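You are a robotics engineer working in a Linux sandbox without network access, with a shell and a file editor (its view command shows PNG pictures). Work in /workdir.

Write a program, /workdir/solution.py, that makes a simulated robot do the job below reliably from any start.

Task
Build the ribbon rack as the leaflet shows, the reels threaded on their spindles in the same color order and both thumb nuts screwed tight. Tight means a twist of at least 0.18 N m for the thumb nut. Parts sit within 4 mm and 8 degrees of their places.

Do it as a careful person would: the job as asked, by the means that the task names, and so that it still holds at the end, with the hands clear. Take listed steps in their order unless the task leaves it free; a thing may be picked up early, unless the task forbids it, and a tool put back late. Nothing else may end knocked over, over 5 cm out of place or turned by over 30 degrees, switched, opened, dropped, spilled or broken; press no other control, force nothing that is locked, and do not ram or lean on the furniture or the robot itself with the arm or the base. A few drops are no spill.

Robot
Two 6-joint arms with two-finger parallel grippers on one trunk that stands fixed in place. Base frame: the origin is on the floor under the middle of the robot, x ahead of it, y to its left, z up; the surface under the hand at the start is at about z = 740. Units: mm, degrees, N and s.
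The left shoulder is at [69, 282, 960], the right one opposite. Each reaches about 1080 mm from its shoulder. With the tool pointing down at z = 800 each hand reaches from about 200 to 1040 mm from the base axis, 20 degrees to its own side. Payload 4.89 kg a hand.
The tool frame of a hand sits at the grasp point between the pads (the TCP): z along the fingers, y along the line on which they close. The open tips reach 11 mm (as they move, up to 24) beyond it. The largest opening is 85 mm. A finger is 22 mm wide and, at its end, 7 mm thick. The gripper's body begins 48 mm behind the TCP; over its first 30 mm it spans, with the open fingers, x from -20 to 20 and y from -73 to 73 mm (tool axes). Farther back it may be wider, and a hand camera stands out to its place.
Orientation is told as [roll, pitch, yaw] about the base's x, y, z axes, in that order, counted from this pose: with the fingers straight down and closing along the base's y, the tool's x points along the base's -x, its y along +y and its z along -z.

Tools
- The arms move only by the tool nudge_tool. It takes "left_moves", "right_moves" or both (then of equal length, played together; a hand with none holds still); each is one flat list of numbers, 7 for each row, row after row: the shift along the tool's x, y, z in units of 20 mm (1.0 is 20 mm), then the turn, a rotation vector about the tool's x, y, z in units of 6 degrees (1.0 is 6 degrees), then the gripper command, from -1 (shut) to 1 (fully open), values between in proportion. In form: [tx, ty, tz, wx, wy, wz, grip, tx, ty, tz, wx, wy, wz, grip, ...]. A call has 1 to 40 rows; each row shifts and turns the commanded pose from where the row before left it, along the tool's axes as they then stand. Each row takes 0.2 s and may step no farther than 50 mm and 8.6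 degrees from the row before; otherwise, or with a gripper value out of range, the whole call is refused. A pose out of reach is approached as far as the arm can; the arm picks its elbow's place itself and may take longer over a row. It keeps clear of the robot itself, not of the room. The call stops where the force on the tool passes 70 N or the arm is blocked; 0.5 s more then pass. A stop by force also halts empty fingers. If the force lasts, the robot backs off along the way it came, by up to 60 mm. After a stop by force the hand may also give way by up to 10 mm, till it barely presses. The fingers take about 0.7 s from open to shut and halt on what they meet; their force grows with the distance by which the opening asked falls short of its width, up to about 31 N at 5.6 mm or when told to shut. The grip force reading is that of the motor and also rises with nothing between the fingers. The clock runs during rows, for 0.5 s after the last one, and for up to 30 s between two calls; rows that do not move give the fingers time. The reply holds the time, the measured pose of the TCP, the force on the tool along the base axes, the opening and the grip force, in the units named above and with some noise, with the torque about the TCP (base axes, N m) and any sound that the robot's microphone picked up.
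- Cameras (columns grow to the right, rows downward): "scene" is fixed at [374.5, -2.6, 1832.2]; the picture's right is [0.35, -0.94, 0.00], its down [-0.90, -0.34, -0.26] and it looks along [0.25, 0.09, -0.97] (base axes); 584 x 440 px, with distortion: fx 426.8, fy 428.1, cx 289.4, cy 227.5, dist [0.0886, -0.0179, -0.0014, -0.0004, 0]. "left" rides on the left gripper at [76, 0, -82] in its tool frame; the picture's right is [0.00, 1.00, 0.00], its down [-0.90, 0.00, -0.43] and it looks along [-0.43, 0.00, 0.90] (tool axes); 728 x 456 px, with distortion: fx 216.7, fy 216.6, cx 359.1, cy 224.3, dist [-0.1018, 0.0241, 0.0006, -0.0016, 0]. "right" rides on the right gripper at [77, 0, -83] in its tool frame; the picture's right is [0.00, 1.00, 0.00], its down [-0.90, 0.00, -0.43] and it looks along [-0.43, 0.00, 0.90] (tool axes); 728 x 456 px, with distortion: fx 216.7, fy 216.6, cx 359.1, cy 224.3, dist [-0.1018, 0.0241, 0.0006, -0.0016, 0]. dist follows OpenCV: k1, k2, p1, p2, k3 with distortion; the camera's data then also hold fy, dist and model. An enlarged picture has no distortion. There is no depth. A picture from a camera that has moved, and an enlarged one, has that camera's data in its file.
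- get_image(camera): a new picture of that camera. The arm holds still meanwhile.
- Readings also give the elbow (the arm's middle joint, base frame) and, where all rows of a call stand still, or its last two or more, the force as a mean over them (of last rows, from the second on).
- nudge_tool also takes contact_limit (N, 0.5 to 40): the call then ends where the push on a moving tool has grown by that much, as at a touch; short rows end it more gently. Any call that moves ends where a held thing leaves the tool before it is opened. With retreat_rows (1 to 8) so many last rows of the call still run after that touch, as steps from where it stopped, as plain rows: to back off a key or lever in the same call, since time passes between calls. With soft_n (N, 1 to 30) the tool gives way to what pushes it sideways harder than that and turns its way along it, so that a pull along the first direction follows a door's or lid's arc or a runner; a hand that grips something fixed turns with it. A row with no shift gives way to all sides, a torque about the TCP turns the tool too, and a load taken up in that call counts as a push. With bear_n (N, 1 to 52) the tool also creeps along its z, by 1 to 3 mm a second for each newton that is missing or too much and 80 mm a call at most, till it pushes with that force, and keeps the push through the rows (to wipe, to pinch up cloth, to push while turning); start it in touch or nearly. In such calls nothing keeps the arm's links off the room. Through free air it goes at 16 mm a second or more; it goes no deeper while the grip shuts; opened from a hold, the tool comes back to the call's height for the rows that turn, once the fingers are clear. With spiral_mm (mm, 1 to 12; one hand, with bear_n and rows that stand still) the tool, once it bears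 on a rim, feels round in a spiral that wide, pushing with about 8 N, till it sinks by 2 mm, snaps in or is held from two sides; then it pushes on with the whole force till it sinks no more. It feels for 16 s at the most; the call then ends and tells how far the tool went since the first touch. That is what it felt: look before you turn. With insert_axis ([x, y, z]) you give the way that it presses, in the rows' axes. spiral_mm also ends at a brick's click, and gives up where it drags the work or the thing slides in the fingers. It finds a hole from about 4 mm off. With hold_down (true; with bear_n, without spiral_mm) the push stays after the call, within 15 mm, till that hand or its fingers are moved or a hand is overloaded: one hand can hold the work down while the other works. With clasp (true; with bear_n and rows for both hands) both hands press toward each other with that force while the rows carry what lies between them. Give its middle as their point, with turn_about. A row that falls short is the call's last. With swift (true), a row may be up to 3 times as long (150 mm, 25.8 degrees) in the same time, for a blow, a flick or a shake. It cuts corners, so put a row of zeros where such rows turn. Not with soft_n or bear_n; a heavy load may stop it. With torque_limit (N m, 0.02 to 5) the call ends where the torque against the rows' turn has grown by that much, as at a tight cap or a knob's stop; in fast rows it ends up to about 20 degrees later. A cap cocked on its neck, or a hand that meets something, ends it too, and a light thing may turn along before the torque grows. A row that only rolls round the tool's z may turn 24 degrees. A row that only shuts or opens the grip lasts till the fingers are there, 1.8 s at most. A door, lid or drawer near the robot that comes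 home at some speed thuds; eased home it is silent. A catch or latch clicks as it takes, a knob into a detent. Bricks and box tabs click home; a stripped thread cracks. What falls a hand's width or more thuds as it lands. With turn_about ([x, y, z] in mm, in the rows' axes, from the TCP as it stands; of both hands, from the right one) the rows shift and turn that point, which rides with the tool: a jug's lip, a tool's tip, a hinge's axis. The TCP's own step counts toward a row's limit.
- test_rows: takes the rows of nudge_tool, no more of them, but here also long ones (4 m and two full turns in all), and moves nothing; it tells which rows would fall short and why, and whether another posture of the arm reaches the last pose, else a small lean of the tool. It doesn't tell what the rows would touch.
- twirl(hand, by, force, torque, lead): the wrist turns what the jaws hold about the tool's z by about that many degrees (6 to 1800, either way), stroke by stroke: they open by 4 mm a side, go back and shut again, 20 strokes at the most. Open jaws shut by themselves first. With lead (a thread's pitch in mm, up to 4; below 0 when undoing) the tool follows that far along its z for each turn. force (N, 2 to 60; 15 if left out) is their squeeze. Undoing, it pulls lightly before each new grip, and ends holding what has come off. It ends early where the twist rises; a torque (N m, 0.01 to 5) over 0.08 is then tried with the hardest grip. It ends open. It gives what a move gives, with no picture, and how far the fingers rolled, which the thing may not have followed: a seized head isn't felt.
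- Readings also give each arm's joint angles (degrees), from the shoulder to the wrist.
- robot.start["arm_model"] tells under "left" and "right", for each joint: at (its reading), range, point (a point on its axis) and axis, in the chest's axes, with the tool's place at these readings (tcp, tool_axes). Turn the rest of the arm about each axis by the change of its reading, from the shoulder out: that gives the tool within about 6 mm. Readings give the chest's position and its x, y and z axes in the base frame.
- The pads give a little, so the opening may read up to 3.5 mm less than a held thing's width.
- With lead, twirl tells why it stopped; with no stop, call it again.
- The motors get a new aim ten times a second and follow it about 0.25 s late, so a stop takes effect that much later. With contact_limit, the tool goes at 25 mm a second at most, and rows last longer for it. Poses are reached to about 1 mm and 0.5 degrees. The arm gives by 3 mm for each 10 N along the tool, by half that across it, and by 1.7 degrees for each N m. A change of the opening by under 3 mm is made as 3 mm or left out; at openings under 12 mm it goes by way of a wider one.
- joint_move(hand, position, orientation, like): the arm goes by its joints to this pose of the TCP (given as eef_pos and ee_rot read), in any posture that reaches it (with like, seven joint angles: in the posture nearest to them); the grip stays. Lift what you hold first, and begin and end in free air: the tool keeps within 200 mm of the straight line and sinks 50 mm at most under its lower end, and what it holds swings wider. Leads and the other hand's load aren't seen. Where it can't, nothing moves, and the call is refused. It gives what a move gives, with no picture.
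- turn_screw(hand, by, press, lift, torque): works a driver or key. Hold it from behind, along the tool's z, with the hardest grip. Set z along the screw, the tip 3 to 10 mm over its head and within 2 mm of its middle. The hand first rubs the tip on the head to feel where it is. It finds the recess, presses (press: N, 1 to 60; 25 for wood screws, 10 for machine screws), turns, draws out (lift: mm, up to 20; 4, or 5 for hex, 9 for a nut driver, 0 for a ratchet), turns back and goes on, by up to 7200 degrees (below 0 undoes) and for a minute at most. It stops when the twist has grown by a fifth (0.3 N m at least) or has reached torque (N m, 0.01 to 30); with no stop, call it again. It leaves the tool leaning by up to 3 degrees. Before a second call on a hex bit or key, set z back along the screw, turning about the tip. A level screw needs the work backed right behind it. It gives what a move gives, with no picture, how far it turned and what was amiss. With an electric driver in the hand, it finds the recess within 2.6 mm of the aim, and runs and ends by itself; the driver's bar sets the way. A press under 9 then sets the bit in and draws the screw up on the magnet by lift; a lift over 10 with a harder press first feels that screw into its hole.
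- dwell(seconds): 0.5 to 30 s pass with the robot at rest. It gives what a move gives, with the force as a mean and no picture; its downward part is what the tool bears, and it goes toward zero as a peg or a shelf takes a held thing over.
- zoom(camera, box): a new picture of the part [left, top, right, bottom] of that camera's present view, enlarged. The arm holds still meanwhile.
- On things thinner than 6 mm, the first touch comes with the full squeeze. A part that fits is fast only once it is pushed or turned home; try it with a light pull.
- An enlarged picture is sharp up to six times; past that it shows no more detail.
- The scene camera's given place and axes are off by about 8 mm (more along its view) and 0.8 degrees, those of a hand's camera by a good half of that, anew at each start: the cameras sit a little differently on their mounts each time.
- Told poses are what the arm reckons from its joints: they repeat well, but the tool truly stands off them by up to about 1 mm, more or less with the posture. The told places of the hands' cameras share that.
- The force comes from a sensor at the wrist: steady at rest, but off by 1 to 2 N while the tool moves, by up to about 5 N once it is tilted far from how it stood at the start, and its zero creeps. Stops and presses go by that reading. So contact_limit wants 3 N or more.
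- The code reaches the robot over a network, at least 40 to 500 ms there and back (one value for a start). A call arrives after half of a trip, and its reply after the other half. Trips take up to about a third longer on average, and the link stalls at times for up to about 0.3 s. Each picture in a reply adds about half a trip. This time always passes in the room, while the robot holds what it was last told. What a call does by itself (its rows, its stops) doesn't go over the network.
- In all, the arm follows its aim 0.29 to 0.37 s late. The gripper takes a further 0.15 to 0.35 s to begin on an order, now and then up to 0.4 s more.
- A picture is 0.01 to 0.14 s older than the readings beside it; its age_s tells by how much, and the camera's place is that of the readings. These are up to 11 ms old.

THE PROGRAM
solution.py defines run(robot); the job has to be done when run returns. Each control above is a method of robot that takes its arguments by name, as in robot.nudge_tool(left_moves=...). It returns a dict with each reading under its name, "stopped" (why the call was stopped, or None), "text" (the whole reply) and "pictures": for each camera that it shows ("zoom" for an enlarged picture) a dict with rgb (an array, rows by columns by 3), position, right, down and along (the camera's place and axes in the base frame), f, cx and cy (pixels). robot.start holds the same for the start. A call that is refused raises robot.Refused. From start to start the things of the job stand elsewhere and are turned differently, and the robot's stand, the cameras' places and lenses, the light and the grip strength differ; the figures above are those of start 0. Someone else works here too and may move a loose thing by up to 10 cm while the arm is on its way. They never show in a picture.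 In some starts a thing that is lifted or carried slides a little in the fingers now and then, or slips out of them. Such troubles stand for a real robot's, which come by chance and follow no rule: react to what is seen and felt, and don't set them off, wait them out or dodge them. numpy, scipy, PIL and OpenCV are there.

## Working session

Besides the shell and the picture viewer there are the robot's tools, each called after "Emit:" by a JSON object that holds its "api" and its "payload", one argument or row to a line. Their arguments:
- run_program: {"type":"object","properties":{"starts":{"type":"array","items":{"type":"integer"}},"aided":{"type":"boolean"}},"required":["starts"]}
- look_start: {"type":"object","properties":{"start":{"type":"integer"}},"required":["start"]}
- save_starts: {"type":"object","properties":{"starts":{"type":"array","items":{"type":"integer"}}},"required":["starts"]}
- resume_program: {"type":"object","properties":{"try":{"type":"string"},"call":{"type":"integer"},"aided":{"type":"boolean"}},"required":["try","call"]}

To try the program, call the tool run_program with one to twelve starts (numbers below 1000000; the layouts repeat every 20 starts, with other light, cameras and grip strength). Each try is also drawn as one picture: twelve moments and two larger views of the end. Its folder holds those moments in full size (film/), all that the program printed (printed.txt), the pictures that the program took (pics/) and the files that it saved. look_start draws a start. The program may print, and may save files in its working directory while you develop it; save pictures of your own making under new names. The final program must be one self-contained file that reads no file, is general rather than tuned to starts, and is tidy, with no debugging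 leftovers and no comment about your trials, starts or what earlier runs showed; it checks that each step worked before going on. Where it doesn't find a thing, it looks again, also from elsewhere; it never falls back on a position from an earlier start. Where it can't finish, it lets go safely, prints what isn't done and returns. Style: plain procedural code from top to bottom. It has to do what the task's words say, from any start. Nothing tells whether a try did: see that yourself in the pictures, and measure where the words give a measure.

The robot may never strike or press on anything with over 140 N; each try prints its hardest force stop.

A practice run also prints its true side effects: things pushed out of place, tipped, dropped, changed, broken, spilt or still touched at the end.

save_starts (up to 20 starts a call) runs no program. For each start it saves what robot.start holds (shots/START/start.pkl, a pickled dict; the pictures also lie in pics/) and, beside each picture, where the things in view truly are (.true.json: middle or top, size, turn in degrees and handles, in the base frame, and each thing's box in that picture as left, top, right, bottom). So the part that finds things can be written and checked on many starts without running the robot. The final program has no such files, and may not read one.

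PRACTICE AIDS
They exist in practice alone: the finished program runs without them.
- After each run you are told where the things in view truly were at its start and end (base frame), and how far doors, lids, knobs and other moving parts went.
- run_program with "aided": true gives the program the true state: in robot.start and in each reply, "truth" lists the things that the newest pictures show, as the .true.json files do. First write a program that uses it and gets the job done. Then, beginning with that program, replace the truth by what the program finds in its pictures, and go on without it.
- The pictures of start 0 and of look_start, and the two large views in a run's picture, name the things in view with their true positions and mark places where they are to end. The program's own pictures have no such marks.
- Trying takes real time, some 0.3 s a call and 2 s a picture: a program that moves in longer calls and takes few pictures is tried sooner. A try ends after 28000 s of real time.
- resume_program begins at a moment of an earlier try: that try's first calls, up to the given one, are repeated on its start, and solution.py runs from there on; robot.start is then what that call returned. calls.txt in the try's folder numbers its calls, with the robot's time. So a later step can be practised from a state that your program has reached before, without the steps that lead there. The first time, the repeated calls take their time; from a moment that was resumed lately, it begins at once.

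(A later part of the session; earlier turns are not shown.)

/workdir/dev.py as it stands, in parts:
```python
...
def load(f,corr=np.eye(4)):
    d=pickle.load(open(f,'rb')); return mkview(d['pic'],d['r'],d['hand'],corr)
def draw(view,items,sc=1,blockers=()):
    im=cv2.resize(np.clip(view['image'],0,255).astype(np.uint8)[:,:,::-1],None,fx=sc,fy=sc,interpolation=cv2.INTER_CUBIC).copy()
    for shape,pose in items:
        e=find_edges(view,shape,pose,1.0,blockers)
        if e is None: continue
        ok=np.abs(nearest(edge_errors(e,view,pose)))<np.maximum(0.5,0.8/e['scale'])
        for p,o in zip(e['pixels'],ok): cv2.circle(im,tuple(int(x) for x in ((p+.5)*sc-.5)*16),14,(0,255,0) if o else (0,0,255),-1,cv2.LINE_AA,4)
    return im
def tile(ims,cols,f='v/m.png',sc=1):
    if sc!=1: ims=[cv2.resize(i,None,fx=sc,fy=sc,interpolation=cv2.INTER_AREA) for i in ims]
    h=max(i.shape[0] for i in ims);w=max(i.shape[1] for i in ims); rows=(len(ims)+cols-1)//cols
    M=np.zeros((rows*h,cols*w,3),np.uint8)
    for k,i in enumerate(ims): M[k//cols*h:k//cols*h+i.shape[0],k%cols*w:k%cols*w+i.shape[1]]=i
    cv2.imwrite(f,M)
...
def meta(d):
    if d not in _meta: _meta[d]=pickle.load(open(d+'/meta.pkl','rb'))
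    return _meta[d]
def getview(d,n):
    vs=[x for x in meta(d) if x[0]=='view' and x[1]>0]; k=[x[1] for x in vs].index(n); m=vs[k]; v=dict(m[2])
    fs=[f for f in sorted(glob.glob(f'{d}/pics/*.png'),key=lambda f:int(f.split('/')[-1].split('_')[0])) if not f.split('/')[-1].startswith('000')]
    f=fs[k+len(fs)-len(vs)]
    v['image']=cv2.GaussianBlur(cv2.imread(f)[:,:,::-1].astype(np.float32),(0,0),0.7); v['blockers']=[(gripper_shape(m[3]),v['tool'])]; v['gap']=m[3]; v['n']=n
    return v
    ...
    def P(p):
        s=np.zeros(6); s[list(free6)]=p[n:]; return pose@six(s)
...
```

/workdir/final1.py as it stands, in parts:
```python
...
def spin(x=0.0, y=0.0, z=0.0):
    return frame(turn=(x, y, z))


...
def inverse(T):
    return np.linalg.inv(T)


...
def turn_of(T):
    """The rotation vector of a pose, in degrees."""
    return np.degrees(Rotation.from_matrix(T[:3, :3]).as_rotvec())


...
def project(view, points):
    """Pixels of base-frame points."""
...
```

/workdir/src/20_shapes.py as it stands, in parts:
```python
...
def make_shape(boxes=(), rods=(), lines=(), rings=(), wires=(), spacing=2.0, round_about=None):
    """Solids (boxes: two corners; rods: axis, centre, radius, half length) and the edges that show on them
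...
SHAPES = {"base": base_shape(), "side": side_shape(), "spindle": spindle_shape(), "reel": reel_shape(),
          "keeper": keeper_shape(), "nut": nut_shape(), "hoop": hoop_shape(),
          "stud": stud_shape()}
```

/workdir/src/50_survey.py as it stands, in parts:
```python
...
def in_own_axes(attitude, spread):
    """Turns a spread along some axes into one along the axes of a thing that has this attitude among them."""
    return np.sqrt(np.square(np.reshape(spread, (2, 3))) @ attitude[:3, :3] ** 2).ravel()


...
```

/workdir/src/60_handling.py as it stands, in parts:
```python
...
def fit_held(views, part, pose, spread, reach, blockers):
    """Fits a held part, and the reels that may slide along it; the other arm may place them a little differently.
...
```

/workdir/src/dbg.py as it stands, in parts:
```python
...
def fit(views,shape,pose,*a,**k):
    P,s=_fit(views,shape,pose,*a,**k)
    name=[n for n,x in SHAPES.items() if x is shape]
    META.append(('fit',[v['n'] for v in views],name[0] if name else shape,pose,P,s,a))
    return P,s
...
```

```bash
cd /workdir && cat src/70_steps.py; cat t66.py
```

```text
# ---------------------------------------------------------------- the leaflet's steps

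def grips_for(hand, kind, roll, places, yaws):
    """Grips (cost, pose) on a part that let the hand bring it to its place, the upright ones at the least cost."""
    pitches = (0,) if kind == "nut" and not roll else (0, -8, 8, -16, 16, -24, 24)
    grips = [(abs(pitch) / 3, grip_pose(kind, roll, yaw, pitch, end))
             for yaw in yaws for pitch in pitches for end in ((1, -1) if roll else (1,))]
    return [(cost, grip) for cost, grip in grips if roll or gets_to(hand, places, grip)]


def passing_place(giver, grips):
    """A pose of the giver's part at which the other hand can take it, and that hand's grip."""
    taker, part, options = OTHER[giver], world["held"][giver], []
    for ahead, yaw, (cost, grip) in product((-120, -190), range(0, 360, 15), grips):
        pose = frame(world["base"][:3, 3] + (ahead, 0, 185), (0, 0, yaw)) @ spin(x=-part["roll"] / 2)
        tools = {giver: pose @ inverse(part["grip"]), taker: pose @ grip}
        if all(reachable(hand, tool) and SIGN[hand] * tool[1, 2] < -0.45 for hand, tool in tools.items()):
            cost += sum(wrist_roll(hand, tool) / 60 + 4 * SIGN[hand] * tool[1, 2] - 3 * min(tool[2, 0], 0)
                        for hand, tool in tools.items())
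            options.append((cost - ahead / 100, pose, grip))
    for _, pose, grip in sorted(options, key=lambda option: option[0])[:40]:
        if (can_follow(giver, *route(giver, pose @ inverse(part["grip"]), world["mat"] + 160))
                and can_follow(taker, *route(taker, pose @ grip @ shift(z=-95), world["mat"] + 200), pose @ grip)):
            return pose, grip
    raise Setback(f"the {part['kind']} cannot be passed to the {taker} hand")


def hand_over(giver, places):
    """Passes a part that is held by its flank or its underside to the other hand, which grips it by its top."""
    taker, part = OTHER[giver], world["held"][giver]
    kind = part["kind"]
    yaws = (90, 270) if kind == "nut" else (0, 180)
    if SIGN[giver] * world["aim"][giver][1, 3] < 150:
        park(giver)
    park(taker)
    pose, grip = passing_place(giver, grips_for(taker, kind, 0, places, yaws) or grips_for(taker, kind, 0, [], yaws))
    carry(giver, pose)
    world["opening"][taker] = GRIPS[kind][0][1] + 8
    travel(taker, pose @ grip @ shift(z=-85), world["mat"] + 200, step=30)
    goal = line_up(giver, pose, 4, both=True) @ grip
    world["way out"][taker] = goal @ shift(z=-75)
    move(taker, goal @ shift(z=-60), step=15)
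    if feel(taker, goal, 6) > 3:
        raise Setback(f"the {taker} hand does not get round the {kind}")
    grasp(taker, part, 0, grip)
    del world["way out"][taker]
    let_go(giver, 90)
    park(giver)
    return taker


def handiest(point, place):
    """The hand on the point's side, unless it has to stretch farther to bring a thing from there to the place."""
    poses = [hand_pose(spot + (0, 0, 60)) for spot in (point, place[:3, 3])]
    return min(HANDS, key=lambda hand: max(700, *(stretch(hand, pose) for pose in poses)) - SIGN[hand] * point[1] / 20)


def fetch(kind, place):
    """Has a hand hold such a part by its top, in a way that lets it reach the place. Returns the hand."""
    places = [world["base"] @ place @ turn for turn in ways_of(kind)]
    hand = next((hand for hand in HANDS if world["held"][hand]), None)
    if not hand:
        hand, thing = locate(kind, None, lambda point: handiest(point, places[0]))
        if thing["pose"][2, 1] < -0.7:
            thing["pose"] = thing["pose"] @ spin(z=180)
        roll = max(GRIPS[kind], key=lambda roll: (thing["pose"] @ spin(x=roll))[2, 2])
        yaws = range(0, 360, 15) if kind == "nut" else (0, 180)
        pick(hand, thing, grips_for(hand, kind, roll, places, yaws) or grips_for(hand, kind, roll, [], yaws), roll)
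    if world["held"][hand]["roll"]:
        return hand_over(hand, places)
    if kind == "hoop" or world["held"][hand]["setbacks"]:
        gauge(hand)
    return hand


def sight_part(hand, kind, place, spread, reels, blockers):
    """Looks from two sides at a part that should be at this place in the rack. Returns it as a thing."""
    pose = world["base"] @ place
    part = {"kind": kind, "reels": reels, "views": [], "spread": np.array(spread)}
    hull = np.vstack([apply(where, hull_points(shape)) for shape, where in pieces(kind, pose, reels)])
    outward = np.sign(place[1, 3]) if abs(place[1, 3]) > 20 else 0
    for pitch, across in ((5, 50 * outward), (-20, -25 * outward)):
        point = pose[:3, 3] + across * world["base"][:3, 1]
        look = viewpoint(hand, point, 175, yaw_of(world["base"]), pitch, 0 if world["held"][hand] else 8)
        travel(hand, look, world["mat"] + 145, step=30)
        part["views"].append(close_up(hand, hull, 8))
    fits = [(doubt, fit_held(part["views"], part, shift(z=rise * spread[2]) @ pose, loose * part["spread"], 3 * loose,
                             blockers + held_parts(hand)))
            for rise, loose, doubt in ((0, 1, 0), (2.7, 1, 0.04), (0, 2.5, 0.08))]
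    _, (share, poses, reels, _) = max(fits, key=lambda trial: trial[1][0] - trial[0])
    return dict(part, pose=poses[0], reels=reels, score=share, misfit=None)


def remeasure(hand, side, kind):
    """The pose in the base's frame that a side has now, as the side itself or its stud shows it."""
    _, place, _ = world["built"][f"{side} side"]
    blockers = [(shape, pose) for shape, pose in rack_parts() if shape is not SHAPES["side"]]
    part = sight_part(hand, kind, place, (1, 0.6, 0.2, 0.5, 0.1, 0.4), {}, blockers)
    if part["score"] < 0.45:
        raise Setback(f"the {side} side is not seen in its place")
    return inverse(world["base"]) @ part["pose"]


def sits(part, place):
    """Whether a part is at this place in the rack, well within what the task allows."""
    seat = world["base"] @ place
    return (np.linalg.norm(middle_of(part) - middle_of(dict(part, pose=seat))) < 3.2
            and np.linalg.norm(turn_of(inverse(seat) @ part["pose"])) < 6)


def sign_off(hand, name, kind, place, reels, least=0.6):
    """Checks that a part just put in sits in its place, and notes it as built; if not, takes it up again."""
    part = sight_part(hand, kind, place, (1.2, 0.8, 1.5, 1.5, 1.2, 0.7), reels, rack_parts())
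    # An outline that is found well below the place is that of the part underneath.
    if part["score"] < least or (part["pose"] - world["base"] @ place)[2, 3] < -3:
        world["things"].append(dict(part, views=[], score=1.0))
        raise Setback(f"the {name} is not seen in its place")
    if not sits(part, place):
        find_base(hand)
    if not sits(part, place):
        pick(hand, part, grips_for(hand, kind, 0, [], (0, 180)))
        raise Setback(f"the {name} does not sit in its place")
    world["built"][name] = (kind, place, part["reels"])


def landed(name):
    """Whether a part that left the fingers over its place sits there, though that try failed."""
    hand, *part = world["offered"].pop(name, [None])
    if not hand or world["held"][hand]:
        return False
    find_base(hand)
    sign_off(hand, name, *part, least=0.76)
    return True


def fit_bar(name, kind, place, hover):
    """Puts a side, a keeper strip or the hoop in its place."""
    if landed(name):
        return
    hand = fetch(kind, place)
    world["offered"][name] = (hand, kind, place, {})
    find_base(hand)
    if kind == "side":
        measure_held(hand)
    if kind == "keeper":
        place = remeasure(hand, name.split()[0], "side") @ KEEPER_PLACE
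    seat = facing(hand, world["base"] @ place, EITHER_WAY)
    carry(hand, shift(z=hover + 12) @ seat)
    insert(hand, seat, hover)
    let_go(hand, 60)
    sign_off(hand, name, kind, place, {})


def fit_side(side):
    fit_bar(f"{side} side", "side", SIDE_PLACES[side], 22)


def fit_keeper(side):
    fit_bar(f"{side} keeper", "keeper", SIDE_PLACES[side] @ KEEPER_PLACE, 23)


def fit_hoop():
    fit_bar("hoop", "hoop", HOOP_PLACE, 27)


def threading_place(grip):
    """Where to hold the spindle for a reel in this grip, and the right hand's pose to look at it from."""
    pitch = np.degrees(np.arcsin(-inverse(grip)[0, 2]))
    for yaw in (60, 80, 100, 45):
        station = frame(world["base"][:3, 3] + (-110, 50, 173 - 4 * pitch), (0, 0, yaw))
        poses = [station @ OUTWARD @ shift(*spot) @ inverse(grip)
                 for spot in ((50 - 1.5 * pitch, -85, 155), (0, 0, 135), (0, 0, 40))]
        if can_follow("right", *poses):
            return station, poses[0]
    raise Setback("the right hand cannot bring the reel to the spindle")


def hold_out(end, grip):
    """Holds this end (1 or -1) of the spindle out to the right hand, and measures it with both cameras.

    Returns the frame in its middle whose z runs out along that end, and the right hand's pose."""
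    station, lookout = threading_place(grip)
    level = station @ spin(z=0 if end < 0 else 180)
    travel("right", lookout, world["mat"] + 130, step=35)
    return line_up("left", level, 3, both=True) @ inverse(level) @ station @ OUTWARD, lookout


def push_reel_on(tip, goal):
    """Pushes the reel in the right hand over the spindle's tip and along it; it may leave the fingers on the way."""
    try:
        if feel("right", tip, 6, 2) or feel("right", goal, 7, 4) > 1.5:
            raise Setback("the reel does not go onto the spindle")
    except Setback:
        if world["held"]["right"]:
            raise


def thread_reel(colour, end, x):
    """Threads a reel onto this end of the spindle in the left hand, to so far from the spindle's middle."""
    spindle = world["held"]["left"]
    if not world["held"]["right"]:
        _, thing = locate("reel", colour, lambda point: "right")
        pick("right", thing, [((15 - pitch) / 8, grip_pose("reel", 0, yaw, pitch))
                              for yaw in range(0, 360, 15) for pitch in (15, 7, 0, -10)])
    reel = world["held"]["right"]
    axis, lookout = hold_out(end, reel["grip"])
    move("right", axis @ shift(z=125) @ inverse(reel["grip"]), step=20)
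    now = measure_held("right")
    if reel["misfit"] and min(reel["misfit"], key=reel["misfit"].get) != colour:
        move("right", lookout, step=25)
        put_down("right")
        raise Setback(f"the reel in the hand is not {colour}")
    bias = world["aim"]["right"] @ reel["grip"] @ inverse(now)
    clear, near, *goals = [bias @ axis @ shift(z=z) @ inverse(reel["grip"]) for z in (125, 113, 95, x + 11)]
    world["way out"]["right"] = clear
    move("right", near, step=10)
    push_reel_on(*goals)
    world["held"]["right"] = None
    spindle["reels"][colour] = end * x
    set_opening("right", 72)
    move("right", clear, lookout, step=25)
    del world["way out"]["right"]
    measure_held("left", both=True)
    move("right", hand_pose(lookout[:3, 3] + (0, -60, 0)))
    if spindle["seen"][colour] < 0.6:
        del spindle["reels"][colour]
        raise Setback(f"the {colour} reel did not stay on the spindle")


def push_home(colours, end):
    """Pushes the two reels on this end of the spindle up to its collar, with the right hand's fingertips."""
    tips = shift(z=3) @ hand_pose((0, 0, 0), 0, 15) @ shift(z=-tip_depth(32))
    world["opening"]["right"] = 32
    axis, lookout = hold_out(end, inverse(tips))
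    clear, near, beyond = [axis @ shift(z=z) @ tips for z in (110, 82, 48)]
    move("right", clear, near, step=20)
    world["way out"]["right"] = clear
    if feel("right", beyond, 4, 1.6) > 13:
        raise Setback("the reels do not go up to the collar")
    world["held"]["left"]["reels"].update(zip(colours, (25 * end, 47 * end)))
    move("right", clear, lookout, step=25)
    del world["way out"]["right"]
    move("right", hand_pose(lookout[:3, 3] + (0, -60, 0)))


def fit_spindle(row):
    """Takes a spindle by its collar in the left hand, threads its four reels and lays it in the sides' slots."""
    name = f"{row} spindle"
    left_outer, left_inner, right_inner, right_outer = COLOUR_ORDER[row]
    if landed(name):
        return
    if not world["held"]["left"]:
        _, thing = locate("spindle", None, lambda point: "left")
        pick("left", thing, [(0, grip_pose("spindle", 0, yaw, 0)) for yaw in (0, 180)])
        carry("left", facing("left", frame(world["base"][:3, 3] + (-110, 250, 113)), EITHER_WAY))
    for end, colours in ((1, (left_inner, left_outer)), (-1, (right_inner, right_outer))):
        for colour, x in zip(colours, (32, 54)):
            if colour not in threaded():
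                thread_reel(colour, end, x)
        if not world["held"]["right"]:
            push_home(colours, end)
    spindle = world["held"]["left"]
    world["offered"][name] = ("left", "spindle", SPINDLE_PLACES[row], spindle["reels"])
    find_base("left", 90)
    place = world["base"] @ SPINDLE_PLACES[row]
    seat = next((place @ spin(x=lean) for lean in range(0, -40, -4)
                 if gets_to("left", [shift(z=12) @ place @ spin(x=lean)], inverse(spindle["grip"]))), place)
    carry("left", shift(z=62) @ seat)
    insert("left", seat, 54, (0.7, 0.9, 2.5))
    let_go("left", 70)
    sign_off("left", name, "spindle", SPINDLE_PLACES[row], spindle["reels"])


def roll_nut(hand, centre, roll):
    """Turns the held nut about its centre, bearing lightly on it, till the wrist has this roll."""
    turn = roll - arm_state(hand, world["aim"][hand])[3]
    yaws = 8 * np.sign(turn) * np.arange(abs(turn) // 8 + 1)
    play(hand, [about(centre, (0, 0, yaw)) @ world["aim"][hand] for yaw in yaws], bear_n=3)


def start_nut(side):
    """Sets a thumb nut on the side's stud, turns it back till it sinks onto it, and on till its thread has taken."""
    hand = fetch("nut", SIDE_PLACES[side] @ NUT_PLACE)
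    find_base(hand)
    place = frame((remeasure(hand, side, "stud") @ NUT_PLACE)[:3, 3])
    seat = facing(hand, world["base"] @ place, ANY_WAY)
    carry(hand, shift(z=26) @ seat)
    world["started"][side] = (hand, place)
    pose = line_up(hand, shift(z=15) @ seat, (0.7, 0.7, 1.5))
    start = read_pose(hand)
    lower(hand, pose, shift(z=6) @ seat, 4)
    centre = (pose + read_pose(hand) - start)[:3, 3]
    roll_nut(hand, centre, 135)
    # A nut that has caught the thread would lift the side: arm and camera must agree before it is taken up again.
    if (pose + read_pose(hand) - start - seat)[2, 3] > 8.5 and (measure_held(hand) - seat)[2, 3] > 8.5:
        raise Setback("the nut does not sink onto the stud")
    world["held"][hand] = None
    roll_nut(hand, centre, -135)
    set_opening(hand, 35)


def sight_nut(side):
    """Looks at the side's stud. Returns how far over its seat the nut on it is, or infinity if there is none."""
    hand, place = world["started"][side]
    find_base(hand)
    nut = sight_part(hand, "nut", place, (1.5, 1.5, 1.2, 1.5, 1.5, 0), {}, rack_parts())
    if nut["score"] < 0.72:
        return np.inf
    x, y, height = (inverse(world["base"]) @ nut["pose"] - place)[:3, 3]
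    world["started"][side] = (hand, shift(x, y) @ place)
    return height


def fit_nut(side):
    """Screws a thumb nut down on the side's keeper strip, till the wrist feels it tight."""
    if side not in world["started"] or any(world["held"].values()) or np.isinf(sight_nut(side)):
        start_nut(side)
    hand, place = world["started"][side]
    spot = apply(world["base"] @ place @ grip_pose("nut", 0, 0, 0), (0, 0, -2))
    if np.linalg.norm(world["aim"][hand][:3, 3] - spot) > 15:
        around = hand_pose(spot, arm_state(hand, hand_pose(spot))[0])
        world["opening"][hand] = 38
        travel(hand, shift(z=25) @ around, world["mat"] + 145)
        feel(hand, around, 6)
    for _ in range(5):
        aim = world["aim"][hand]
        move(hand, hand_pose((*aim[:2, 3], spot[2]), yaw_of(aim @ spin(y=180))))
        report = command("twirl", hand=hand, by=1800, torque=TIGHTENING, lead=1.0)["text"]
        world["aim"][hand], world["opening"][hand] = read_pose(hand), max(read_gap(hand), 38)
        if "stopped" in report:
            break
    set_opening(hand, world["opening"][hand])
    move(hand, shift(z=45) @ world["aim"][hand], step=15)
    if sight_nut(side) > 3 or "torque asked for" not in report:
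        raise Setback(f"the {side} nut is not tight")
    world["built"][f"{side} nut"] = ("nut", place, {})


def prepare():
    """Finds the base, calibrates both cameras on it and surveys the table."""
    base = spot_base()
    world["fence"] = base[1, 3] - ELBOW_ROOM
    for hand in ("right", "left"):
        park(OTHER[hand])
        world["base"] = base = calibrate(hand, base)
        world["mat"] = base[2, 3] - 22
        colour = colour_at(take_picture(hand), base, np.vstack([circle(r, -22)[8:29] for r in (125, 137, 150)]))
        world["mat colour"][hand] = np.log(colour + 5)
        for spot in FIRST_SPOTS[hand]:
            survey(hand, spot, STANCES, as_delivered=True)
from dev import *
import re,sys
from multiprocessing import Pool
def cases(pats):
    out=[]
    for d in sorted(sum([glob.glob(f'/workdir/runs/{p}*') for p in pats],[])):
        L=open(d+'/log.txt').read().split('\n'); M=meta(d)
        for i,l in enumerate(L):
            if 'lower high' in l and 'bear_n' in L[i+1] and any('stud' in x for x in L[i-14:i]):
                h=float(l.split()[-1]); n=int([x for x in L[i-8:i] if 'measure_held' in x][-1][1:].split()[0])
                z=float(re.search(r"\} \[(.*?)\] F",L[i-1]).group(1).split(',')[2])
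                bz=float(re.search(r'find_base \[(.*?)\]',[x for x in L[:i] if 'find_base' in x][-1]).group(1).split()[2])
                k=max(j for j in range(i) if 'pick ' in L[j] or 'hand_over' in L[j]); n0=int(L[k][1:].split()[0])
                f=[x for x in M if x[0]=='fit' and x[2]=='nut' and x[1][0]>n0 and len(x)>7][0]
                g=inverse(getview(d,f[1][0])['tool'])@f[3]
                out.append((d,n,h,z-bz-54-18-14,g,'hand_over' in L[k]))
    return out
def job(c):
    d,n,h,zc,g,ho=c; v=getview(d,n); part={'kind':'nut','reels':{}}
    P=v['tool']@g
    for _ in range(2): sh,(P,),_,_=fit_held([v],part,P,in_own_axes(g,(2.5,1,2.5,0.7,3,1)),4,v['blockers'])
    T=spin(y=180)@inverse(v['tool'])@P; G=spin(y=180)@g
    return (h,-zc,G[0,3],G[2,3],T[0,3],T[2,3],turn_of(T)[1],sh,ho,d.split('/')[-1],n)
if __name__=='__main__':
    C=cases(['047','048','058','059']); pickle.dump(C,open('t66.pkl','wb')); R=sorted(Pool(2).map(job,C))
    print('h, z if on stud top | pick x z | loose x z tilt share')
    for r in R[:len(R)//2:6]+R[len(R)//2:][::1][-34:]: print(' '.join('%6.2f'%x for x in r[:9]),*r[9:])
    A=np.array([r[:9] for r in R if r[0]<1.2 and not r[8]],float); print(len(A),'bias',(A[:,4]-A[:,2]).mean(),(A[:,5]-A[:,3]).mean(),'sd',(A[:,4]-A[:,2]).std(),(A[:,5]-A[:,3]).std())
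```

```bash
cd /workdir && cat dev.py | head -80; cat src/dbg.py | head -160
```

```text
import glob,pickle,numpy as np,cv2
src=''.join(open(f).read() for f in sorted(glob.glob('/workdir/src/[0-8]*.py')))
exec(compile(src,'src','exec'))
np.set_printoptions(precision=2,suppress=True,linewidth=170)
def tool_of(r,h):
    T=np.eye(4); T[:3,:3]=Rotation.from_euler('xyz',r[h+'_ee_rot'],degrees=True).as_matrix()@np.diag([-1.,1,-1]); T[:3,3]=r[h+'_eef_pos']; return T
def told(pic):
    T=np.eye(4); T[:3,:3]=np.stack([pic['right'],pic['down'],pic['along']],1); u,_,v=np.linalg.svd(T[:3,:3]); T[:3,:3]=u@v; T[:3,3]=pic['position']; return T
def mkview(pic,r=None,h=None,corr=np.eye(4)):
    v=dict(image=cv2.GaussianBlur(pic['rgb'].astype(np.float32),(0,0),0.7),pose=told(pic)@corr,f=pic['f'],fy=pic.get('fy',pic['f']),cx=pic['cx'],cy=pic['cy'],dist=pic.get('dist',np.zeros(5)),blockers=[],rgb=pic['rgb'])
    if h: v['tool']=tool_of(r,h); v['blockers']=[(gripper_shape(r[h+'_finger_gap']),v['tool'])]; v['hand']=h
    return v
def load(f,corr=np.eye(4)):
    d=pickle.load(open(f,'rb')); return mkview(d['pic'],d['r'],d['hand'],corr)
def draw(view,items,sc=1,blockers=()):
    im=cv2.resize(np.clip(view['image'],0,255).astype(np.uint8)[:,:,::-1],None,fx=sc,fy=sc,interpolation=cv2.INTER_CUBIC).copy()
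    for shape,pose in items:
        e=find_edges(view,shape,pose,1.0,blockers)
        if e is None: continue
        ok=np.abs(nearest(edge_errors(e,view,pose)))<np.maximum(0.5,0.8/e['scale'])
        for p,o in zip(e['pixels'],ok): cv2.circle(im,tuple(int(x) for x in ((p+.5)*sc-.5)*16),14,(0,255,0) if o else (0,0,255),-1,cv2.LINE_AA,4)
    return im
def tile(ims,cols,f='v/m.png',sc=1):
    if sc!=1: ims=[cv2.resize(i,None,fx=sc,fy=sc,interpolation=cv2.INTER_AREA) for i in ims]
    h=max(i.shape[0] for i in ims);w=max(i.shape[1] for i in ims); rows=(len(ims)+cols-1)//cols
    M=np.zeros((rows*h,cols*w,3),np.uint8)
    for k,i in enumerate(ims): M[k//cols*h:k//cols*h+i.shape[0],k%cols*w:k%cols*w+i.shape[1]]=i
    cv2.imwrite(f,M)
def unproj(view,uv,z=None,x=None,y=None):
    d=view['pose'][:3,:3]@[(uv[0]-view['cx'])/view['f'],(uv[1]-view['cy'])/view['f'],1]; o=view['pose'][:3,3]
    k,val=(2,z) if z is not None else (0,x) if x is not None else (1,y)
    return o+d*(val-o[k])/d[k]
def six(q): return frame(q[:3],q[3:6])
C11={'left':six([1.46,2.13,-0.08,-0.42,-0.12,0]),'right':six([2.19,-3.34,-9.05,0.14,0.02,0.31])}
def ortho(view,origin,u,v,w,h,res=0.15,grid=10):
    a=(np.arange(int(w/res))*res-w/2); b=(np.arange(int(h/res))*res-h/2)
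    P=np.array(origin,float)+a[None,:,None]*np.array(u)+b[:,None,None]*np.array(v)
    im=np.clip(sample(view,project(view,P)),0,255).astype(np.uint8)[:,:,::-1].copy()
    for x in np.arange(-200,200,grid):
        i=int(round((x+w/2)/res)); j=int(round((x+h/2)/res))
        if 0<=i<im.shape[1]: im[::4,i]=(0,255,0); cv2.putText(im,str(x),(i+1,10),0,0.35,(0,0,255),1)
        if 0<=j<im.shape[0]: im[j,::4]=(0,255,0); cv2.putText(im,str(x),(0,j-1),0,0.35,(0,0,255),1)
    return im
def rundir(n,s=None): return sorted(glob.glob(f'/workdir/runs/{n:03d}_*'+('' if s is None else f'start{s}')))[0]
_meta={}
def meta(d):
    if d not in _meta: _meta[d]=pickle.load(open(d+'/meta.pkl','rb'))
    return _meta[d]
def getview(d,n):
    vs=[x for x in meta(d) if x[0]=='view' and x[1]>0]; k=[x[1] for x in vs].index(n); m=vs[k]; v=dict(m[2])
    fs=[f for f in sorted(glob.glob(f'{d}/pics/*.png'),key=lambda f:int(f.split('/')[-1].split('_')[0])) if not f.split('/')[-1].startswith('000')]
    f=fs[k+len(fs)-len(vs)]
    v['image']=cv2.GaussianBlur(cv2.imread(f)[:,:,::-1].astype(np.float32),(0,0),0.7); v['blockers']=[(gripper_shape(m[3]),v['tool'])]; v['gap']=m[3]; v['n']=n
    return v
def label(im,t): cv2.putText(im,str(t),(4,20),0,0.7,(0,0,255),2); return im
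def showviews(d,ns,cols=3,sc=0.7,fits=True):
    ims=[]
    for n in ns:
        dd,n=(n if isinstance(n,tuple) else (d,n))
        v=getview(dd,n); last={}
        for x in meta(dd):
            if fits and x[0]=='fit' and n in x[1]: last[x[2]]=max(last.get(x[2],(0,)),(x[5],pieces(x[2],x[4],x[7] if len(x)>7 else {})),key=lambda t:t[0])
        ims.append(label(draw(v,[p for l in last.values() if l[0] for p in l[1]]),n))
    tile(ims,cols,sc=sc)
def fitdims(builder,p0,views,pose,free6=(),reach=1.5,it=4):
    """fit shape dims p (and pose dofs) to views"""
    p=np.r_[p0,np.zeros(len(free6))].astype(float); n=len(p0)
    def P(p):
        s=np.zeros(6); s[list(free6)]=p[n:]; return pose@six(s)
    def cost(p,w):
        t=0;c=0
        for v in views:
            e=find_edges(v,builder(*p[:n]),P(p),reach)
            if e is None: continue
            er=nearest(edge_errors(e,v,P(p))); t+=np.exp(-(er/w)**2).sum(); c+=len(er)
        return -t/c
    from scipy.optimize import minimize
    for w in (0.7,0.35):
        r=minimize(cost,p,args=(w,),method='Nelder-Mead',options=dict(initial_simplex=np.vstack([p,p+0.4*np.eye(len(p))]),xatol=0.02,fatol=1e-3,maxfev=500)); p=r.x
    return p,-r.fun,P(p)

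# ======== debug wrappers (development only)
import pickle, sys, time, traceback
np.set_printoptions(precision=2,suppress=True,linewidth=200)
LOG=open('log.txt','w'); META=[]; NC=[0]; T0=time.time()
def log(*a):
    print(f"[{NC[0]} {world.get('reading',{}).get('t',0):.0f}s]",*a,file=LOG); LOG.flush()
def P6(T): return np.r_[T[:3,3],turn_of(T)]
_command=command
def command(name,**k):
    NC[0]+=1
    if NC[0]>LIMIT or NS[0]>MAXSET: raise RuntimeError('dev limit')
    r=_command(name,**k)
    if name not in('zoom','get_image','dwell'):
        extra=[l for l in r['text'].split('\n') if not l.startswith(('t:','left_','right_','chest','left joints','right joints'))]
        h=k.get('hand') or ('left' if 'left_moves' in k else 'right')
        opts={a:b for a,b in k.items() if not a.endswith('_moves')}
        if (extra or r.get('stopped') or opts) and h+'_eef_pos' in r: log('  call',name,h,opts,r[h+'_eef_pos'],'F',r[h+'_ft_force'],'M',r[h+'_moment'],'gap',r[h+'_finger_gap'],'|',' / '.join(extra).replace('the force on the tool changed by as much as was asked','touch').replace('; the commanded pose is now the measured one','')[:400])
    return r
_make_view=make_view
def make_view(hand,picture):
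    v=_make_view(hand,picture); v['n']=NC[0]
    META.append(('view',NC[0],{k:x for k,x in v.items() if k not in('image','blockers')},read_gap(hand)))
    return v
_fit=fit
def fit(views,shape,pose,*a,**k):
    P,s=_fit(views,shape,pose,*a,**k)
    name=[n for n,x in SHAPES.items() if x is shape]
    META.append(('fit',[v['n'] for v in views],name[0] if name else shape,pose,P,s,a))
    return P,s
_run=run
def run(robot):
    try: _run(robot)
    except Exception:
        log(traceback.format_exc()); print(traceback.format_exc()[-100:])
    finally:
        log('real time',time.time()-T0); checkpoint('end')
        pickle.dump(META,open('meta.pkl','wb'))
        pickle.dump(slim(world),open('world.pkl','wb'))
LIMIT=1200; MAXSET=12; NS=[0]; RESUME=None; STOP=None; SKIP=(); CK=[-1]
_begin=begin
def begin(robot):
    if RESUME: world['robot']=robot
    else: _begin(robot)
def slim(x):
    if isinstance(x,dict): return {k:(v[:,:,:0] if k=='image' else slim(v)) for k,v in x.items() if k not in('robot','pictures')}
    if isinstance(x,list): return [slim(v) for v in x]
    return x
def checkpoint(name):
    w=slim(world); w['NC']=NC[0]; w['things']=[dict(t,views=[]) for t in w['things']]
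    pickle.dump(w,open(f'ck{name}.pkl','wb'))
_persist=persist
def persist(step,*a):
    CK[0]+=1; k=CK[0]
    if step.__name__ in('back_off','clear_away'): return _persist(step,*a)
    if RESUME and k==0:
        w=pickle.load(open(f'/workdir/{RESUME[0]}/ck{RESUME[1]}.pkl','rb')); NC[0]=w.pop('NC'); world.update(w)
        for t in world['things']: t.setdefault('views',[]); t.setdefault('reels',{})
        for n,(a,b,c) in world['built'].items():
            if a=='side': b[2,3]=54
        world.setdefault('fence',world['base'][1,3]-ELBOW_ROOM); world.setdefault('offered',{}); world.update(blocked=[],tried=[],fallen=[])
        if len(RESUME)>2:
            world['reading']=world['robot'].start; world['aim']={h:read_pose(h) for h in HANDS}; world['opening']={h:85. for h in HANDS}; NC[0]=RESUME[2]
            for k_,x,y in RESUME[3:]: world['things'].append({'kind':k_,'pose':frame((x,y,760)),'views':[],'score':1.0,'reels':{},'misfit':None})
    if (RESUME and k<RESUME[1]) or k in SKIP or (STOP and k>=STOP): return None
    log('=== step',k,step.__name__,a); checkpoint(k)
    return _persist(step,*a)
_Setback=Setback
class Setback(_Setback):
    def __init__(s,m,weight=1): log('SETBACK',m); NS[0]+=1+7*('was found' in m); super().__init__(m,weight)
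def wrap(name,fmt):
    f=globals()[name]
    def g(*a,**k):
        r=f(*a,**k); log(name,*fmt(r,*a)); return r
    g.__name__=name; globals()[name]=g
_lag=lag
def lag(hand):
    r=_lag(hand)
    if r>2.5 and world.get('lagn')!=NC[0]: world['lagn']=NC[0]; log('LAG',hand,round(r,1),P6(world['aim'][hand]@spin(y=180)),P6(read_pose(hand)@spin(y=180)))
    return r
_fit_held=fit_held
def fit_held(views,part,pose,*a):
    r=_fit_held(views,part,pose,*a)
    META.append(('fit',[v['n'] for v in views],part['kind'],pose,r[1][0],r[0],a[:2],r[2]))
    return r
def lastshare(): return round(float([m for m in META if m[0]=='fit'][-1][5]),2)
def th(t): return f"{t['kind']}{'/'+min(t['misfit'],key=t['misfit'].get) if t.get('misfit') else ''}@{t['pose'][0,3]:.0f},{t['pose'][1,3]:.0f},{t['pose'][2,3]:.0f} t{np.degrees(np.arccos(min(1,t['pose'][2,2]))):.0f} {t['score']:.2f}"
wrap('calibrate',lambda r,h,b:(h,P6(world['correction'][h]),P6(r)))
wrap('prepare',lambda r:([th(t) for t in world['things']]))
wrap('examine',lambda r,h,t:(h,th(t),'->',r and (th(r),round(float(r['share']),2),*terr(t['kind'],r['pose']),*[round(float(x),2) for x in sorted((r['misfit'] or {}).values())[:2]])))
wrap('survey',lambda r,h,s,k,*a:(h,s,[th(t) for t in world['things'] if t['kind'] in k] if len(k)==1 else ''))
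wrap('passing_place',lambda r,*a:(P6(r[0]),P6(r[1]))); wrap('choose_grip',lambda r,h,t,g,o:(len(g),r[0] is not None and P6(r[0]@spin(y=180)),'room',round(r[1],1))); wrap('landed',lambda r,n:(n,r)); wrap('lay_flat',lambda r,h,t:(h,)); wrap('feel_round',lambda r,*a:(round(r,1),)); wrap('hand_over',lambda r,*a:(r,)); wrap('put_down',lambda r,h:(h,))
wrap('pick',lambda r,h,t,*a:(h,th(t),P6(t['pose']),'gap',read_gap(h),'share',lastshare()))
wrap('measure_held',lambda r,h,*a:(h,world['held'][h]['kind'],P6(spin(y=180)@inverse(read_pose(h))@r),lastshare(),*terr(world['held'][h]['kind'],r),*[f"{c[:3]}{x:.1f}" for c,x in world['held'][h]['seen'].items()]))
wrap('line_up',lambda r,h,t,*a:(h,'err',r[:3,3]-t[:3,3],turn_of(r@inverse(t))))
wrap('lower',lambda r,*a:('high',round(r,2)))
wrap('find_base',lambda r,*a:(P6(world['base']),lastshare()))
wrap('sight_part',lambda r,h,k,pl,*a:(k,P6(inverse(pl)@inverse(world['base'])@r['pose']),round(float(r['score']),2),*terr(k,r['pose']),*[f'{x:.1f}' for x in r['reels'].values()]))

TRUTH={}; NAMES={'base':'rack base','side':'slotted side','spindle':'spindle','reel':'ribbon reel','keeper':'keeper strip','nut':'thumb nut','hoop':'guide hoop'}
MID={'base':(0,0,-11),'side':(0,0,-26.5),'spindle':(0,0,0),'reel':(0,0,-11),'keeper':(0,0,-7.75),'nut':(0,0,-7),'hoop':(0,0,-23.5)}
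_command2=command
def command(name,**k):
    r=_command2(name,**k)
    if r.get('truth') is not None and r.get('pictures'): TRUTH['now']=r['truth']; META.append(('truth',NC[0],r['truth']))
    return r
def terr(kind,pose):
    t=TRUTH.get('now') or []
    if kind=='stud': return ()
    if isinstance(t,dict): t=t.get('things') or [x for v in t.values() for x in (v['things'] if isinstance(v,dict) else v)]
    c=[apply(pose,MID[kind])-x['centre'] for x in t if x['name']==NAMES[kind]]
    return ('TE',str(min(c,key=np.linalg.norm).round(1))) if c else ()

DROP={}; DR={}; SEED=0
_play=play; _rows_for=rows_for
def rows_for(hand,poses):
    r=_rows_for(hand,poses)
    if DR.pop('now',None):
        x=r[hand+'_moves']; g=min(1,(read_gap(hand)+14)/42.5-1)
        for k in range(max(0,len(poses)-3),len(poses)): x[7*k+6]=g
    return r
def play(hand,poses,**o):
    part=world['held'][hand]
    if DROP and part and not o and len(poses)>3 and part['kind'] in DROP:
        rng=DR.setdefault('rng',np.random.default_rng(int(abs(world['base'][0,3])*1000)+SEED))
        p,lo,hi=DROP[part['kind']]; key=(part['kind'],CK[0],len(threaded()) if part['kind']=='reel' else 0)
        if key not in DR: DR[key]=rng.integers(lo,hi) if rng.random()<p else 1e9
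        k=DR[key]; DR[key]-=len(poses)
        if k<len(poses):
            DR[key]=1e9; k=int(min(max(k,0)+4,40)); DR['now']=1; log('FORCED DROP',part['kind'],list(part['reels']))
            gap,part['gap']=part['gap'],0; _play(hand,poses[:k]); part['gap']=gap
            log('  dropped at',read_pose(hand)[:3,3]-world['base'][:3,3]); _play(hand,[world['aim'][hand]]); _play(hand,[world['aim'][hand]]*3)
    return _play(hand,poses,**o)
_feel=feel
def feel(hand,goal,limit,step=4.0):
    r=_feel(hand,goal,limit,step)
    if step==1.6: log('PUSH short',round(r,1),'F',world['reading']['left_ft_force'])
    return r
def reel_truth():
    t=TRUTH.get('now') or []
    if isinstance(t,dict): t=t.get('things') or [x for v in t.values() for x in (v['things'] if isinstance(v,dict) else v)]
    sp=[np.array(x['centre']) for x in t if x['name']=='spindle' and x['centre'][2]>830]
    return sorted(round(float(np.linalg.norm((np.array(x['centre'])-sp[0])[:2])),1) for x in t if sp and x['name']=='ribbon reel' and x['centre'][2]>830)
wrap('line_up',lambda r,h,*a:('true reels',reel_truth()) if world['held'][h]['kind']=='spindle' else ())

NUTOFF=None; NO={}
_remeasure=remeasure
def remeasure(hand,side,kind):
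    r=_remeasure(hand,side,kind)
    if kind=='stud' and NUTOFF and side not in NO:
        rng=np.random.default_rng(int(abs(world['base'][0,3])*1000)); a=rng.uniform(0,6.28); m=rng.uniform(*NUTOFF); NO[side]=1
        log('FORCED OFFSET',round(m,1),round(np.degrees(a))); r=shift(m*np.cos(a),m*np.sin(a))@r
    return r
```

```bash
cd /workdir && cat > t67.py <<'E'
from dev import *
C=pickle.load(open('t66.pkl','rb'))
C=[c for c in C if c[2]<1.2 and not c[5]]
print(len(C))
ims=[]
for d,n,h,zc,g,ho in C[::max(1,len(C)//6)][:6]:
    v=getview(d,n); P=v['tool']@g
    p=project(v,P[:3,3]).astype(int); im=draw(v,[(SHAPES['nut'],P)],2)
    ims.append(im[max(0,2*p[1]-280):2*p[1]+320,max(0,2*p[0]-300):2*p[0]+300])
tile(ims,3)
E
python3 t67.py
```

```text
61
```

View /workdir/v/m.png

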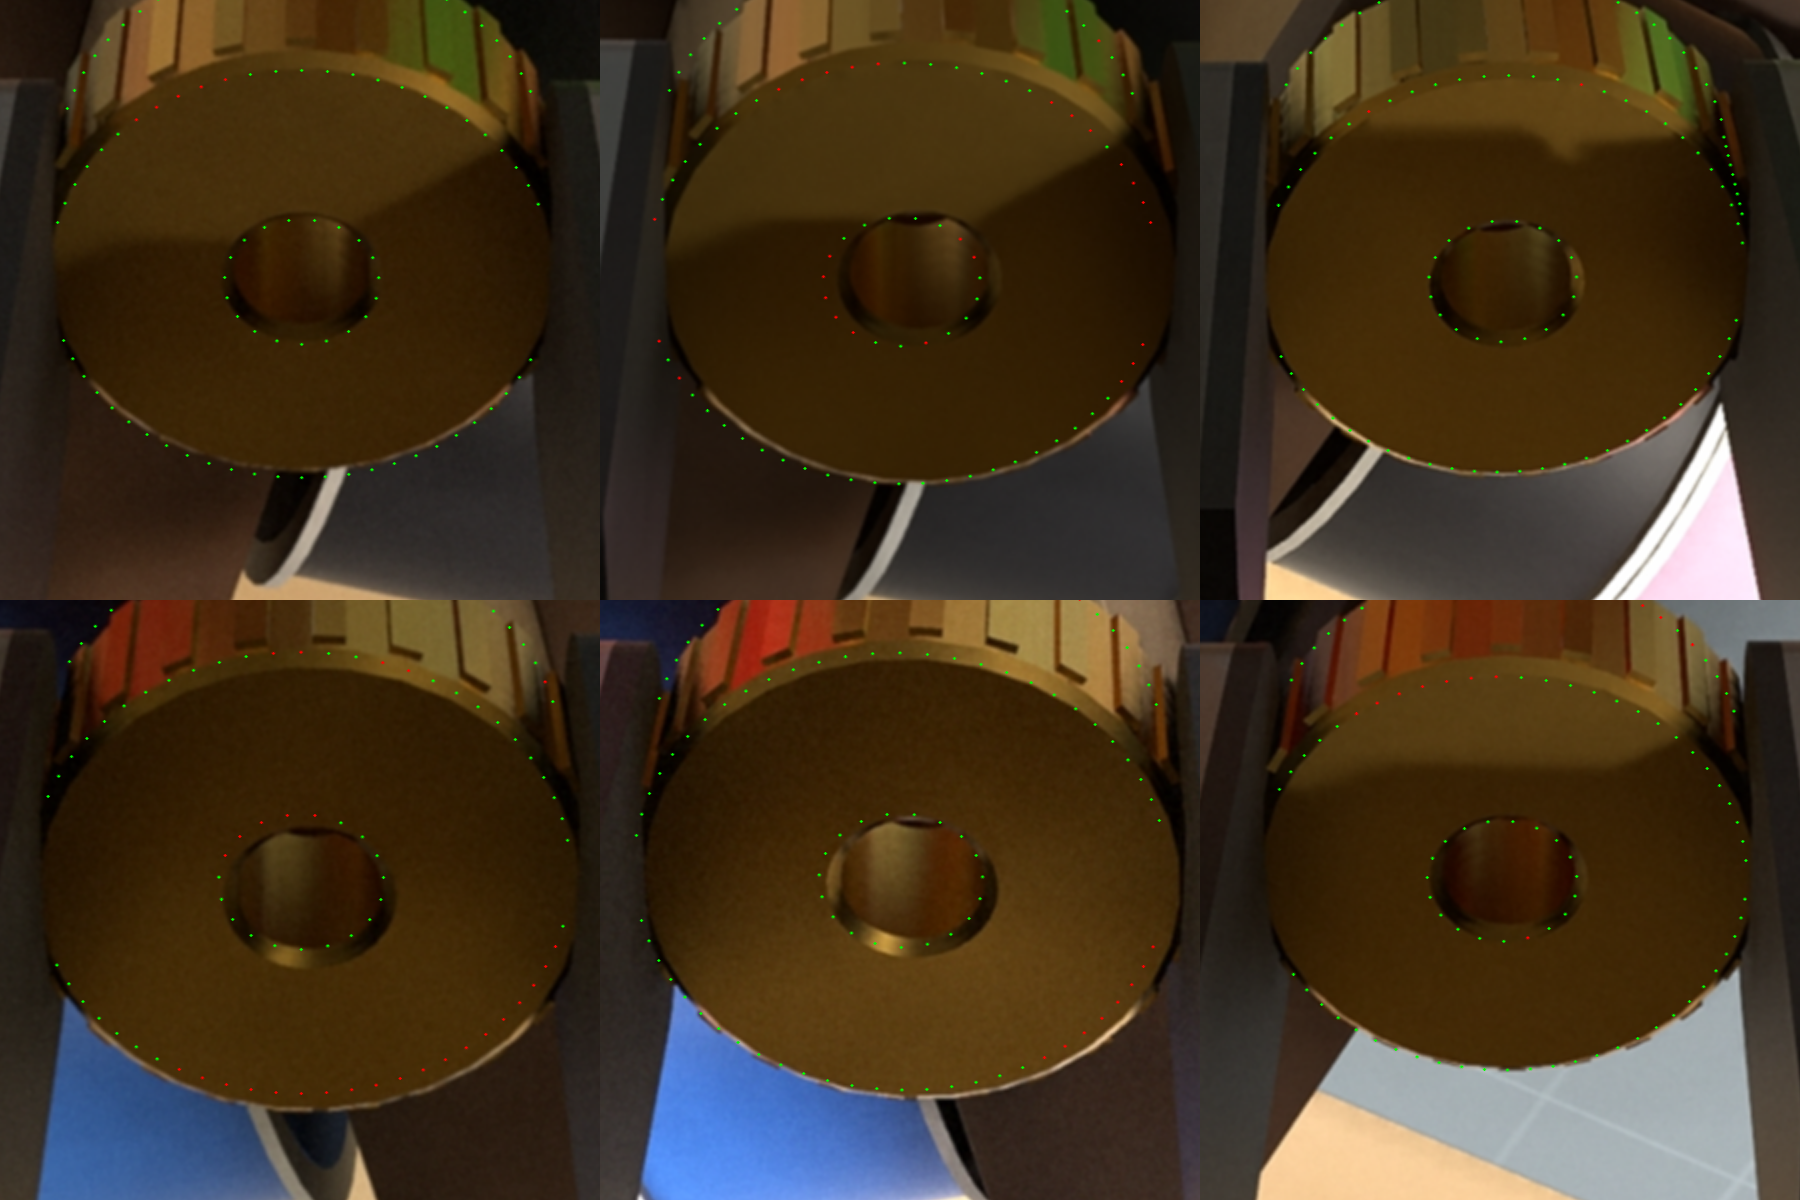

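```bash
cd /workdir && cat > t68.py <<'E'
from dev import *
from multiprocessing import Pool
C=pickle.load(open('t66.pkl','rb'))
def shp(top,low,zl,rod):
    rings=[(2,(0,0,z),r) for z,r in ((0,3.8),(0,top),(zl,low),(-13.8,7),(-14,3.8))]
    return make_shape(rods=[(2,(0,0,-5),rod,4.5),(2,(0,0,-7),6.9,6.8)],rings=rings,spacing=1.2,round_about=2)
V=[((12.4,12.8,-9.4,12.7),2.5),((12.4,12.8,-9.4,12.7),0.6),((12.6,12.8,-9.4,12.7),2.5),((12.6,12.8,-9.4,12.7),0.6),((12.6,13,-9.4,12.9),2.5),((12.5,13,-9.4,12.9),0.6),((12.4,12.8,-9.4,12.7),0.2)]
def job(c):
    d,n,h,zc,g,ho=c; v=getview(d,n); part={'kind':'nut','reels':{}}; out=[]
    for p,al in V:
        SHAPES['nut']=shp(*p); best=(0,)
        for slid,reach,loose,doubt in ((0,4,1,0.04),(0,9,3,0.06)):
            sh,(P,),_,_=fit_held([v],part,v['tool']@g,in_own_axes(g,(al*loose,1,2.5*loose,0.7,3*loose,1)),reach,v['blockers'])
            if best[0]<0.88-doubt: best=max(best,(sh-doubt,P,sh),key=lambda t:t[0])
        P=best[1]
        T=spin(y=180)@inverse(v['tool'])@P; G=spin(y=180)@g
        out.append((h,ho,-zc,T[0,3]-G[0,3],T[2,3]-G[2,3],turn_of(T)[1],best[2],T[2,3]))
    return out
if __name__=='__main__':
    R=np.array(Pool(2).map(job,C),float); pickle.dump(R,open('t68.pkl','wb'))
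    for k,v in enumerate(V):
        A=R[:,k]; a=A[(A[:,0]<1.2)&(A[:,1]==0)]; b=A[(A[:,0]>3)&(A[:,1]==0)]
        print(v,len(a),'bias',a[:,3:7].mean(0),'sd',a[:,3:7].std(0),'| slid',len(b),b[:,3:7].mean(0),b[:,3:7].std(0))
E
time python3 t68.py
```

```text
((12.4, 12.8, -9.4, 12.7), 2.5) 61 bias [-0.71  1.2   1.02  0.98] sd [0.33 0.45 1.06 0.03] | slid 35 [-0.88  0.33  1.    0.97] [0.46 1.12 1.41 0.03]
((12.4, 12.8, -9.4, 12.7), 0.6) 61 bias [-0.33  0.65  0.55  0.98] sd [0.15 0.43 1.18 0.03] | slid 35 [-0.41 -0.35  0.59  0.97] [0.14 1.45 1.3  0.03]
((12.6, 12.8, -9.4, 12.7), 2.5) 61 bias [-0.53  0.84  1.11  0.98] sd [0.36 0.49 1.65 0.02] | slid 35 [-0.75 -0.12  0.3   0.99] [0.45 1.25 1.74 0.02]
((12.6, 12.8, -9.4, 12.7), 0.6) 61 bias [-0.2   0.36  0.79  0.98] sd [0.14 0.49 1.79 0.02] | slid 35 [-0.31 -0.71  0.17  0.98] [0.2  1.37 1.8  0.02]
((12.6, 13, -9.4, 12.9), 2.5) 61 bias [-0.1   0.49  1.44  0.98] sd [0.34 0.5  1.01 0.03] | slid 35 [-0.2  -0.53  1.3   0.97] [0.39 1.24 1.48 0.02]
((12.5, 13, -9.4, 12.9), 0.6) 61 bias [-0.07  0.42  0.96  0.97] sd [0.16 0.47 0.93 0.03] | slid 35 [-0.15 -0.55  1.06  0.97] [0.17 1.31 1.   0.02]
((12.4, 12.8, -9.4, 12.7), 0.2) 61 bias [-0.06  0.27  0.18  0.98] sd [0.02 0.53 1.29 0.02] | slid 35 [-0.08 -0.75  0.46  0.96] [0.08 1.42 1.18 0.03]
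real	0m21.720s
user	0m41.503s
sys	0m0.472s
```

```bash
cd /workdir && cat > t69.py <<'E'
from dev import *
from multiprocessing import Pool
def shp(top,low,zl,rod):
    rings=[(2,(0,0,z),r) for z,r in ((0,3.8),(0,top),(zl,low),(-13.8,7),(-14,3.8))]
    return make_shape(rods=[(2,(0,0,-5),rod,4.5),(2,(0,0,-7),6.9,6.8)],rings=rings,spacing=1.2,round_about=2)
V=[(12.4,12.8,-9.4,12.7),(12.6,13,-9.4,12.9),(12.5,13,-9.4,12.9)]
def cases():
    out=[]
    for d in sorted(glob.glob('/workdir/runs/05[89]*')+glob.glob('/workdir/runs/04[78]*')):
        best={}
        for x in meta(d):
            if x[0]=='fit' and x[2]=='nut' and x[5]>0.7 and len(x[1])>=2:
                k=(tuple(sorted(x[1])),len(x)>7)
                if x[5]>best.get(k,(0,))[0]: best[k]=(x[5],d,x[1],x[4],len(x)>7)
        out+=best.values()
    return out
def job(c):
    s,d,ns,P,held=c; vs=[getview(d,n) for n in ns]; out=[]
    for p in V:
        Q,sh=fit(vs,shp(*p),P,(1.5,1.5,1,1.5,1.5,0),3)
        out.append((sh,*(Q[:3,3]-P[:3,3])))
    return held,len(ns),out
if __name__=='__main__':
    C=cases(); print(len(C)); R=Pool(2).map(job,C[::2])
    for key in sorted({r[:2] for r in R}):
        A=np.array([r[2] for r in R if r[:2]==key]); print(key,len(A))
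        for k,v in enumerate(V): print('  ',v,A[:,k].mean(0).round(3),np.percentile(A[:,k,0],[0,5,25]))
E
time python3 t69.py
```

```text
420
(False, 2) 91
   (12.4, 12.8, -9.4, 12.7) [ 0.91 -0.01 -0.01  0.08] [0.32 0.63 0.88]
   (12.6, 13, -9.4, 12.9) [ 0.91 -0.02  0.03  0.03] [0.34 0.65 0.89]
   (12.5, 13, -9.4, 12.9) [ 0.91 -0.05  0.01 -0.01] [0.32 0.62 0.87]
(False, 3) 58
   (12.4, 12.8, -9.4, 12.7) [0.97 0.02 0.03 0.07] [0.77 0.86 0.97]
   (12.6, 13, -9.4, 12.9) [ 0.97 -0.04  0.04  0.04] [0.77 0.86 0.97]
   (12.5, 13, -9.4, 12.9) [ 0.97 -0.01  0.04  0.03] [0.8  0.87 0.97]
(True, 2) 61
   (12.4, 12.8, -9.4, 12.7) [ 0.93  0.09 -0.02 -0.14] [0.68 0.8  0.92]
   (12.6, 13, -9.4, 12.9) [ 0.94  0.12 -0.06 -0.15] [0.66 0.87 0.93]
   (12.5, 13, -9.4, 12.9) [ 0.94  0.13 -0.01 -0.15] [0.63 0.86 0.93]
real	0m24.382s
user	0m39.173s
sys	0m1.178s
```

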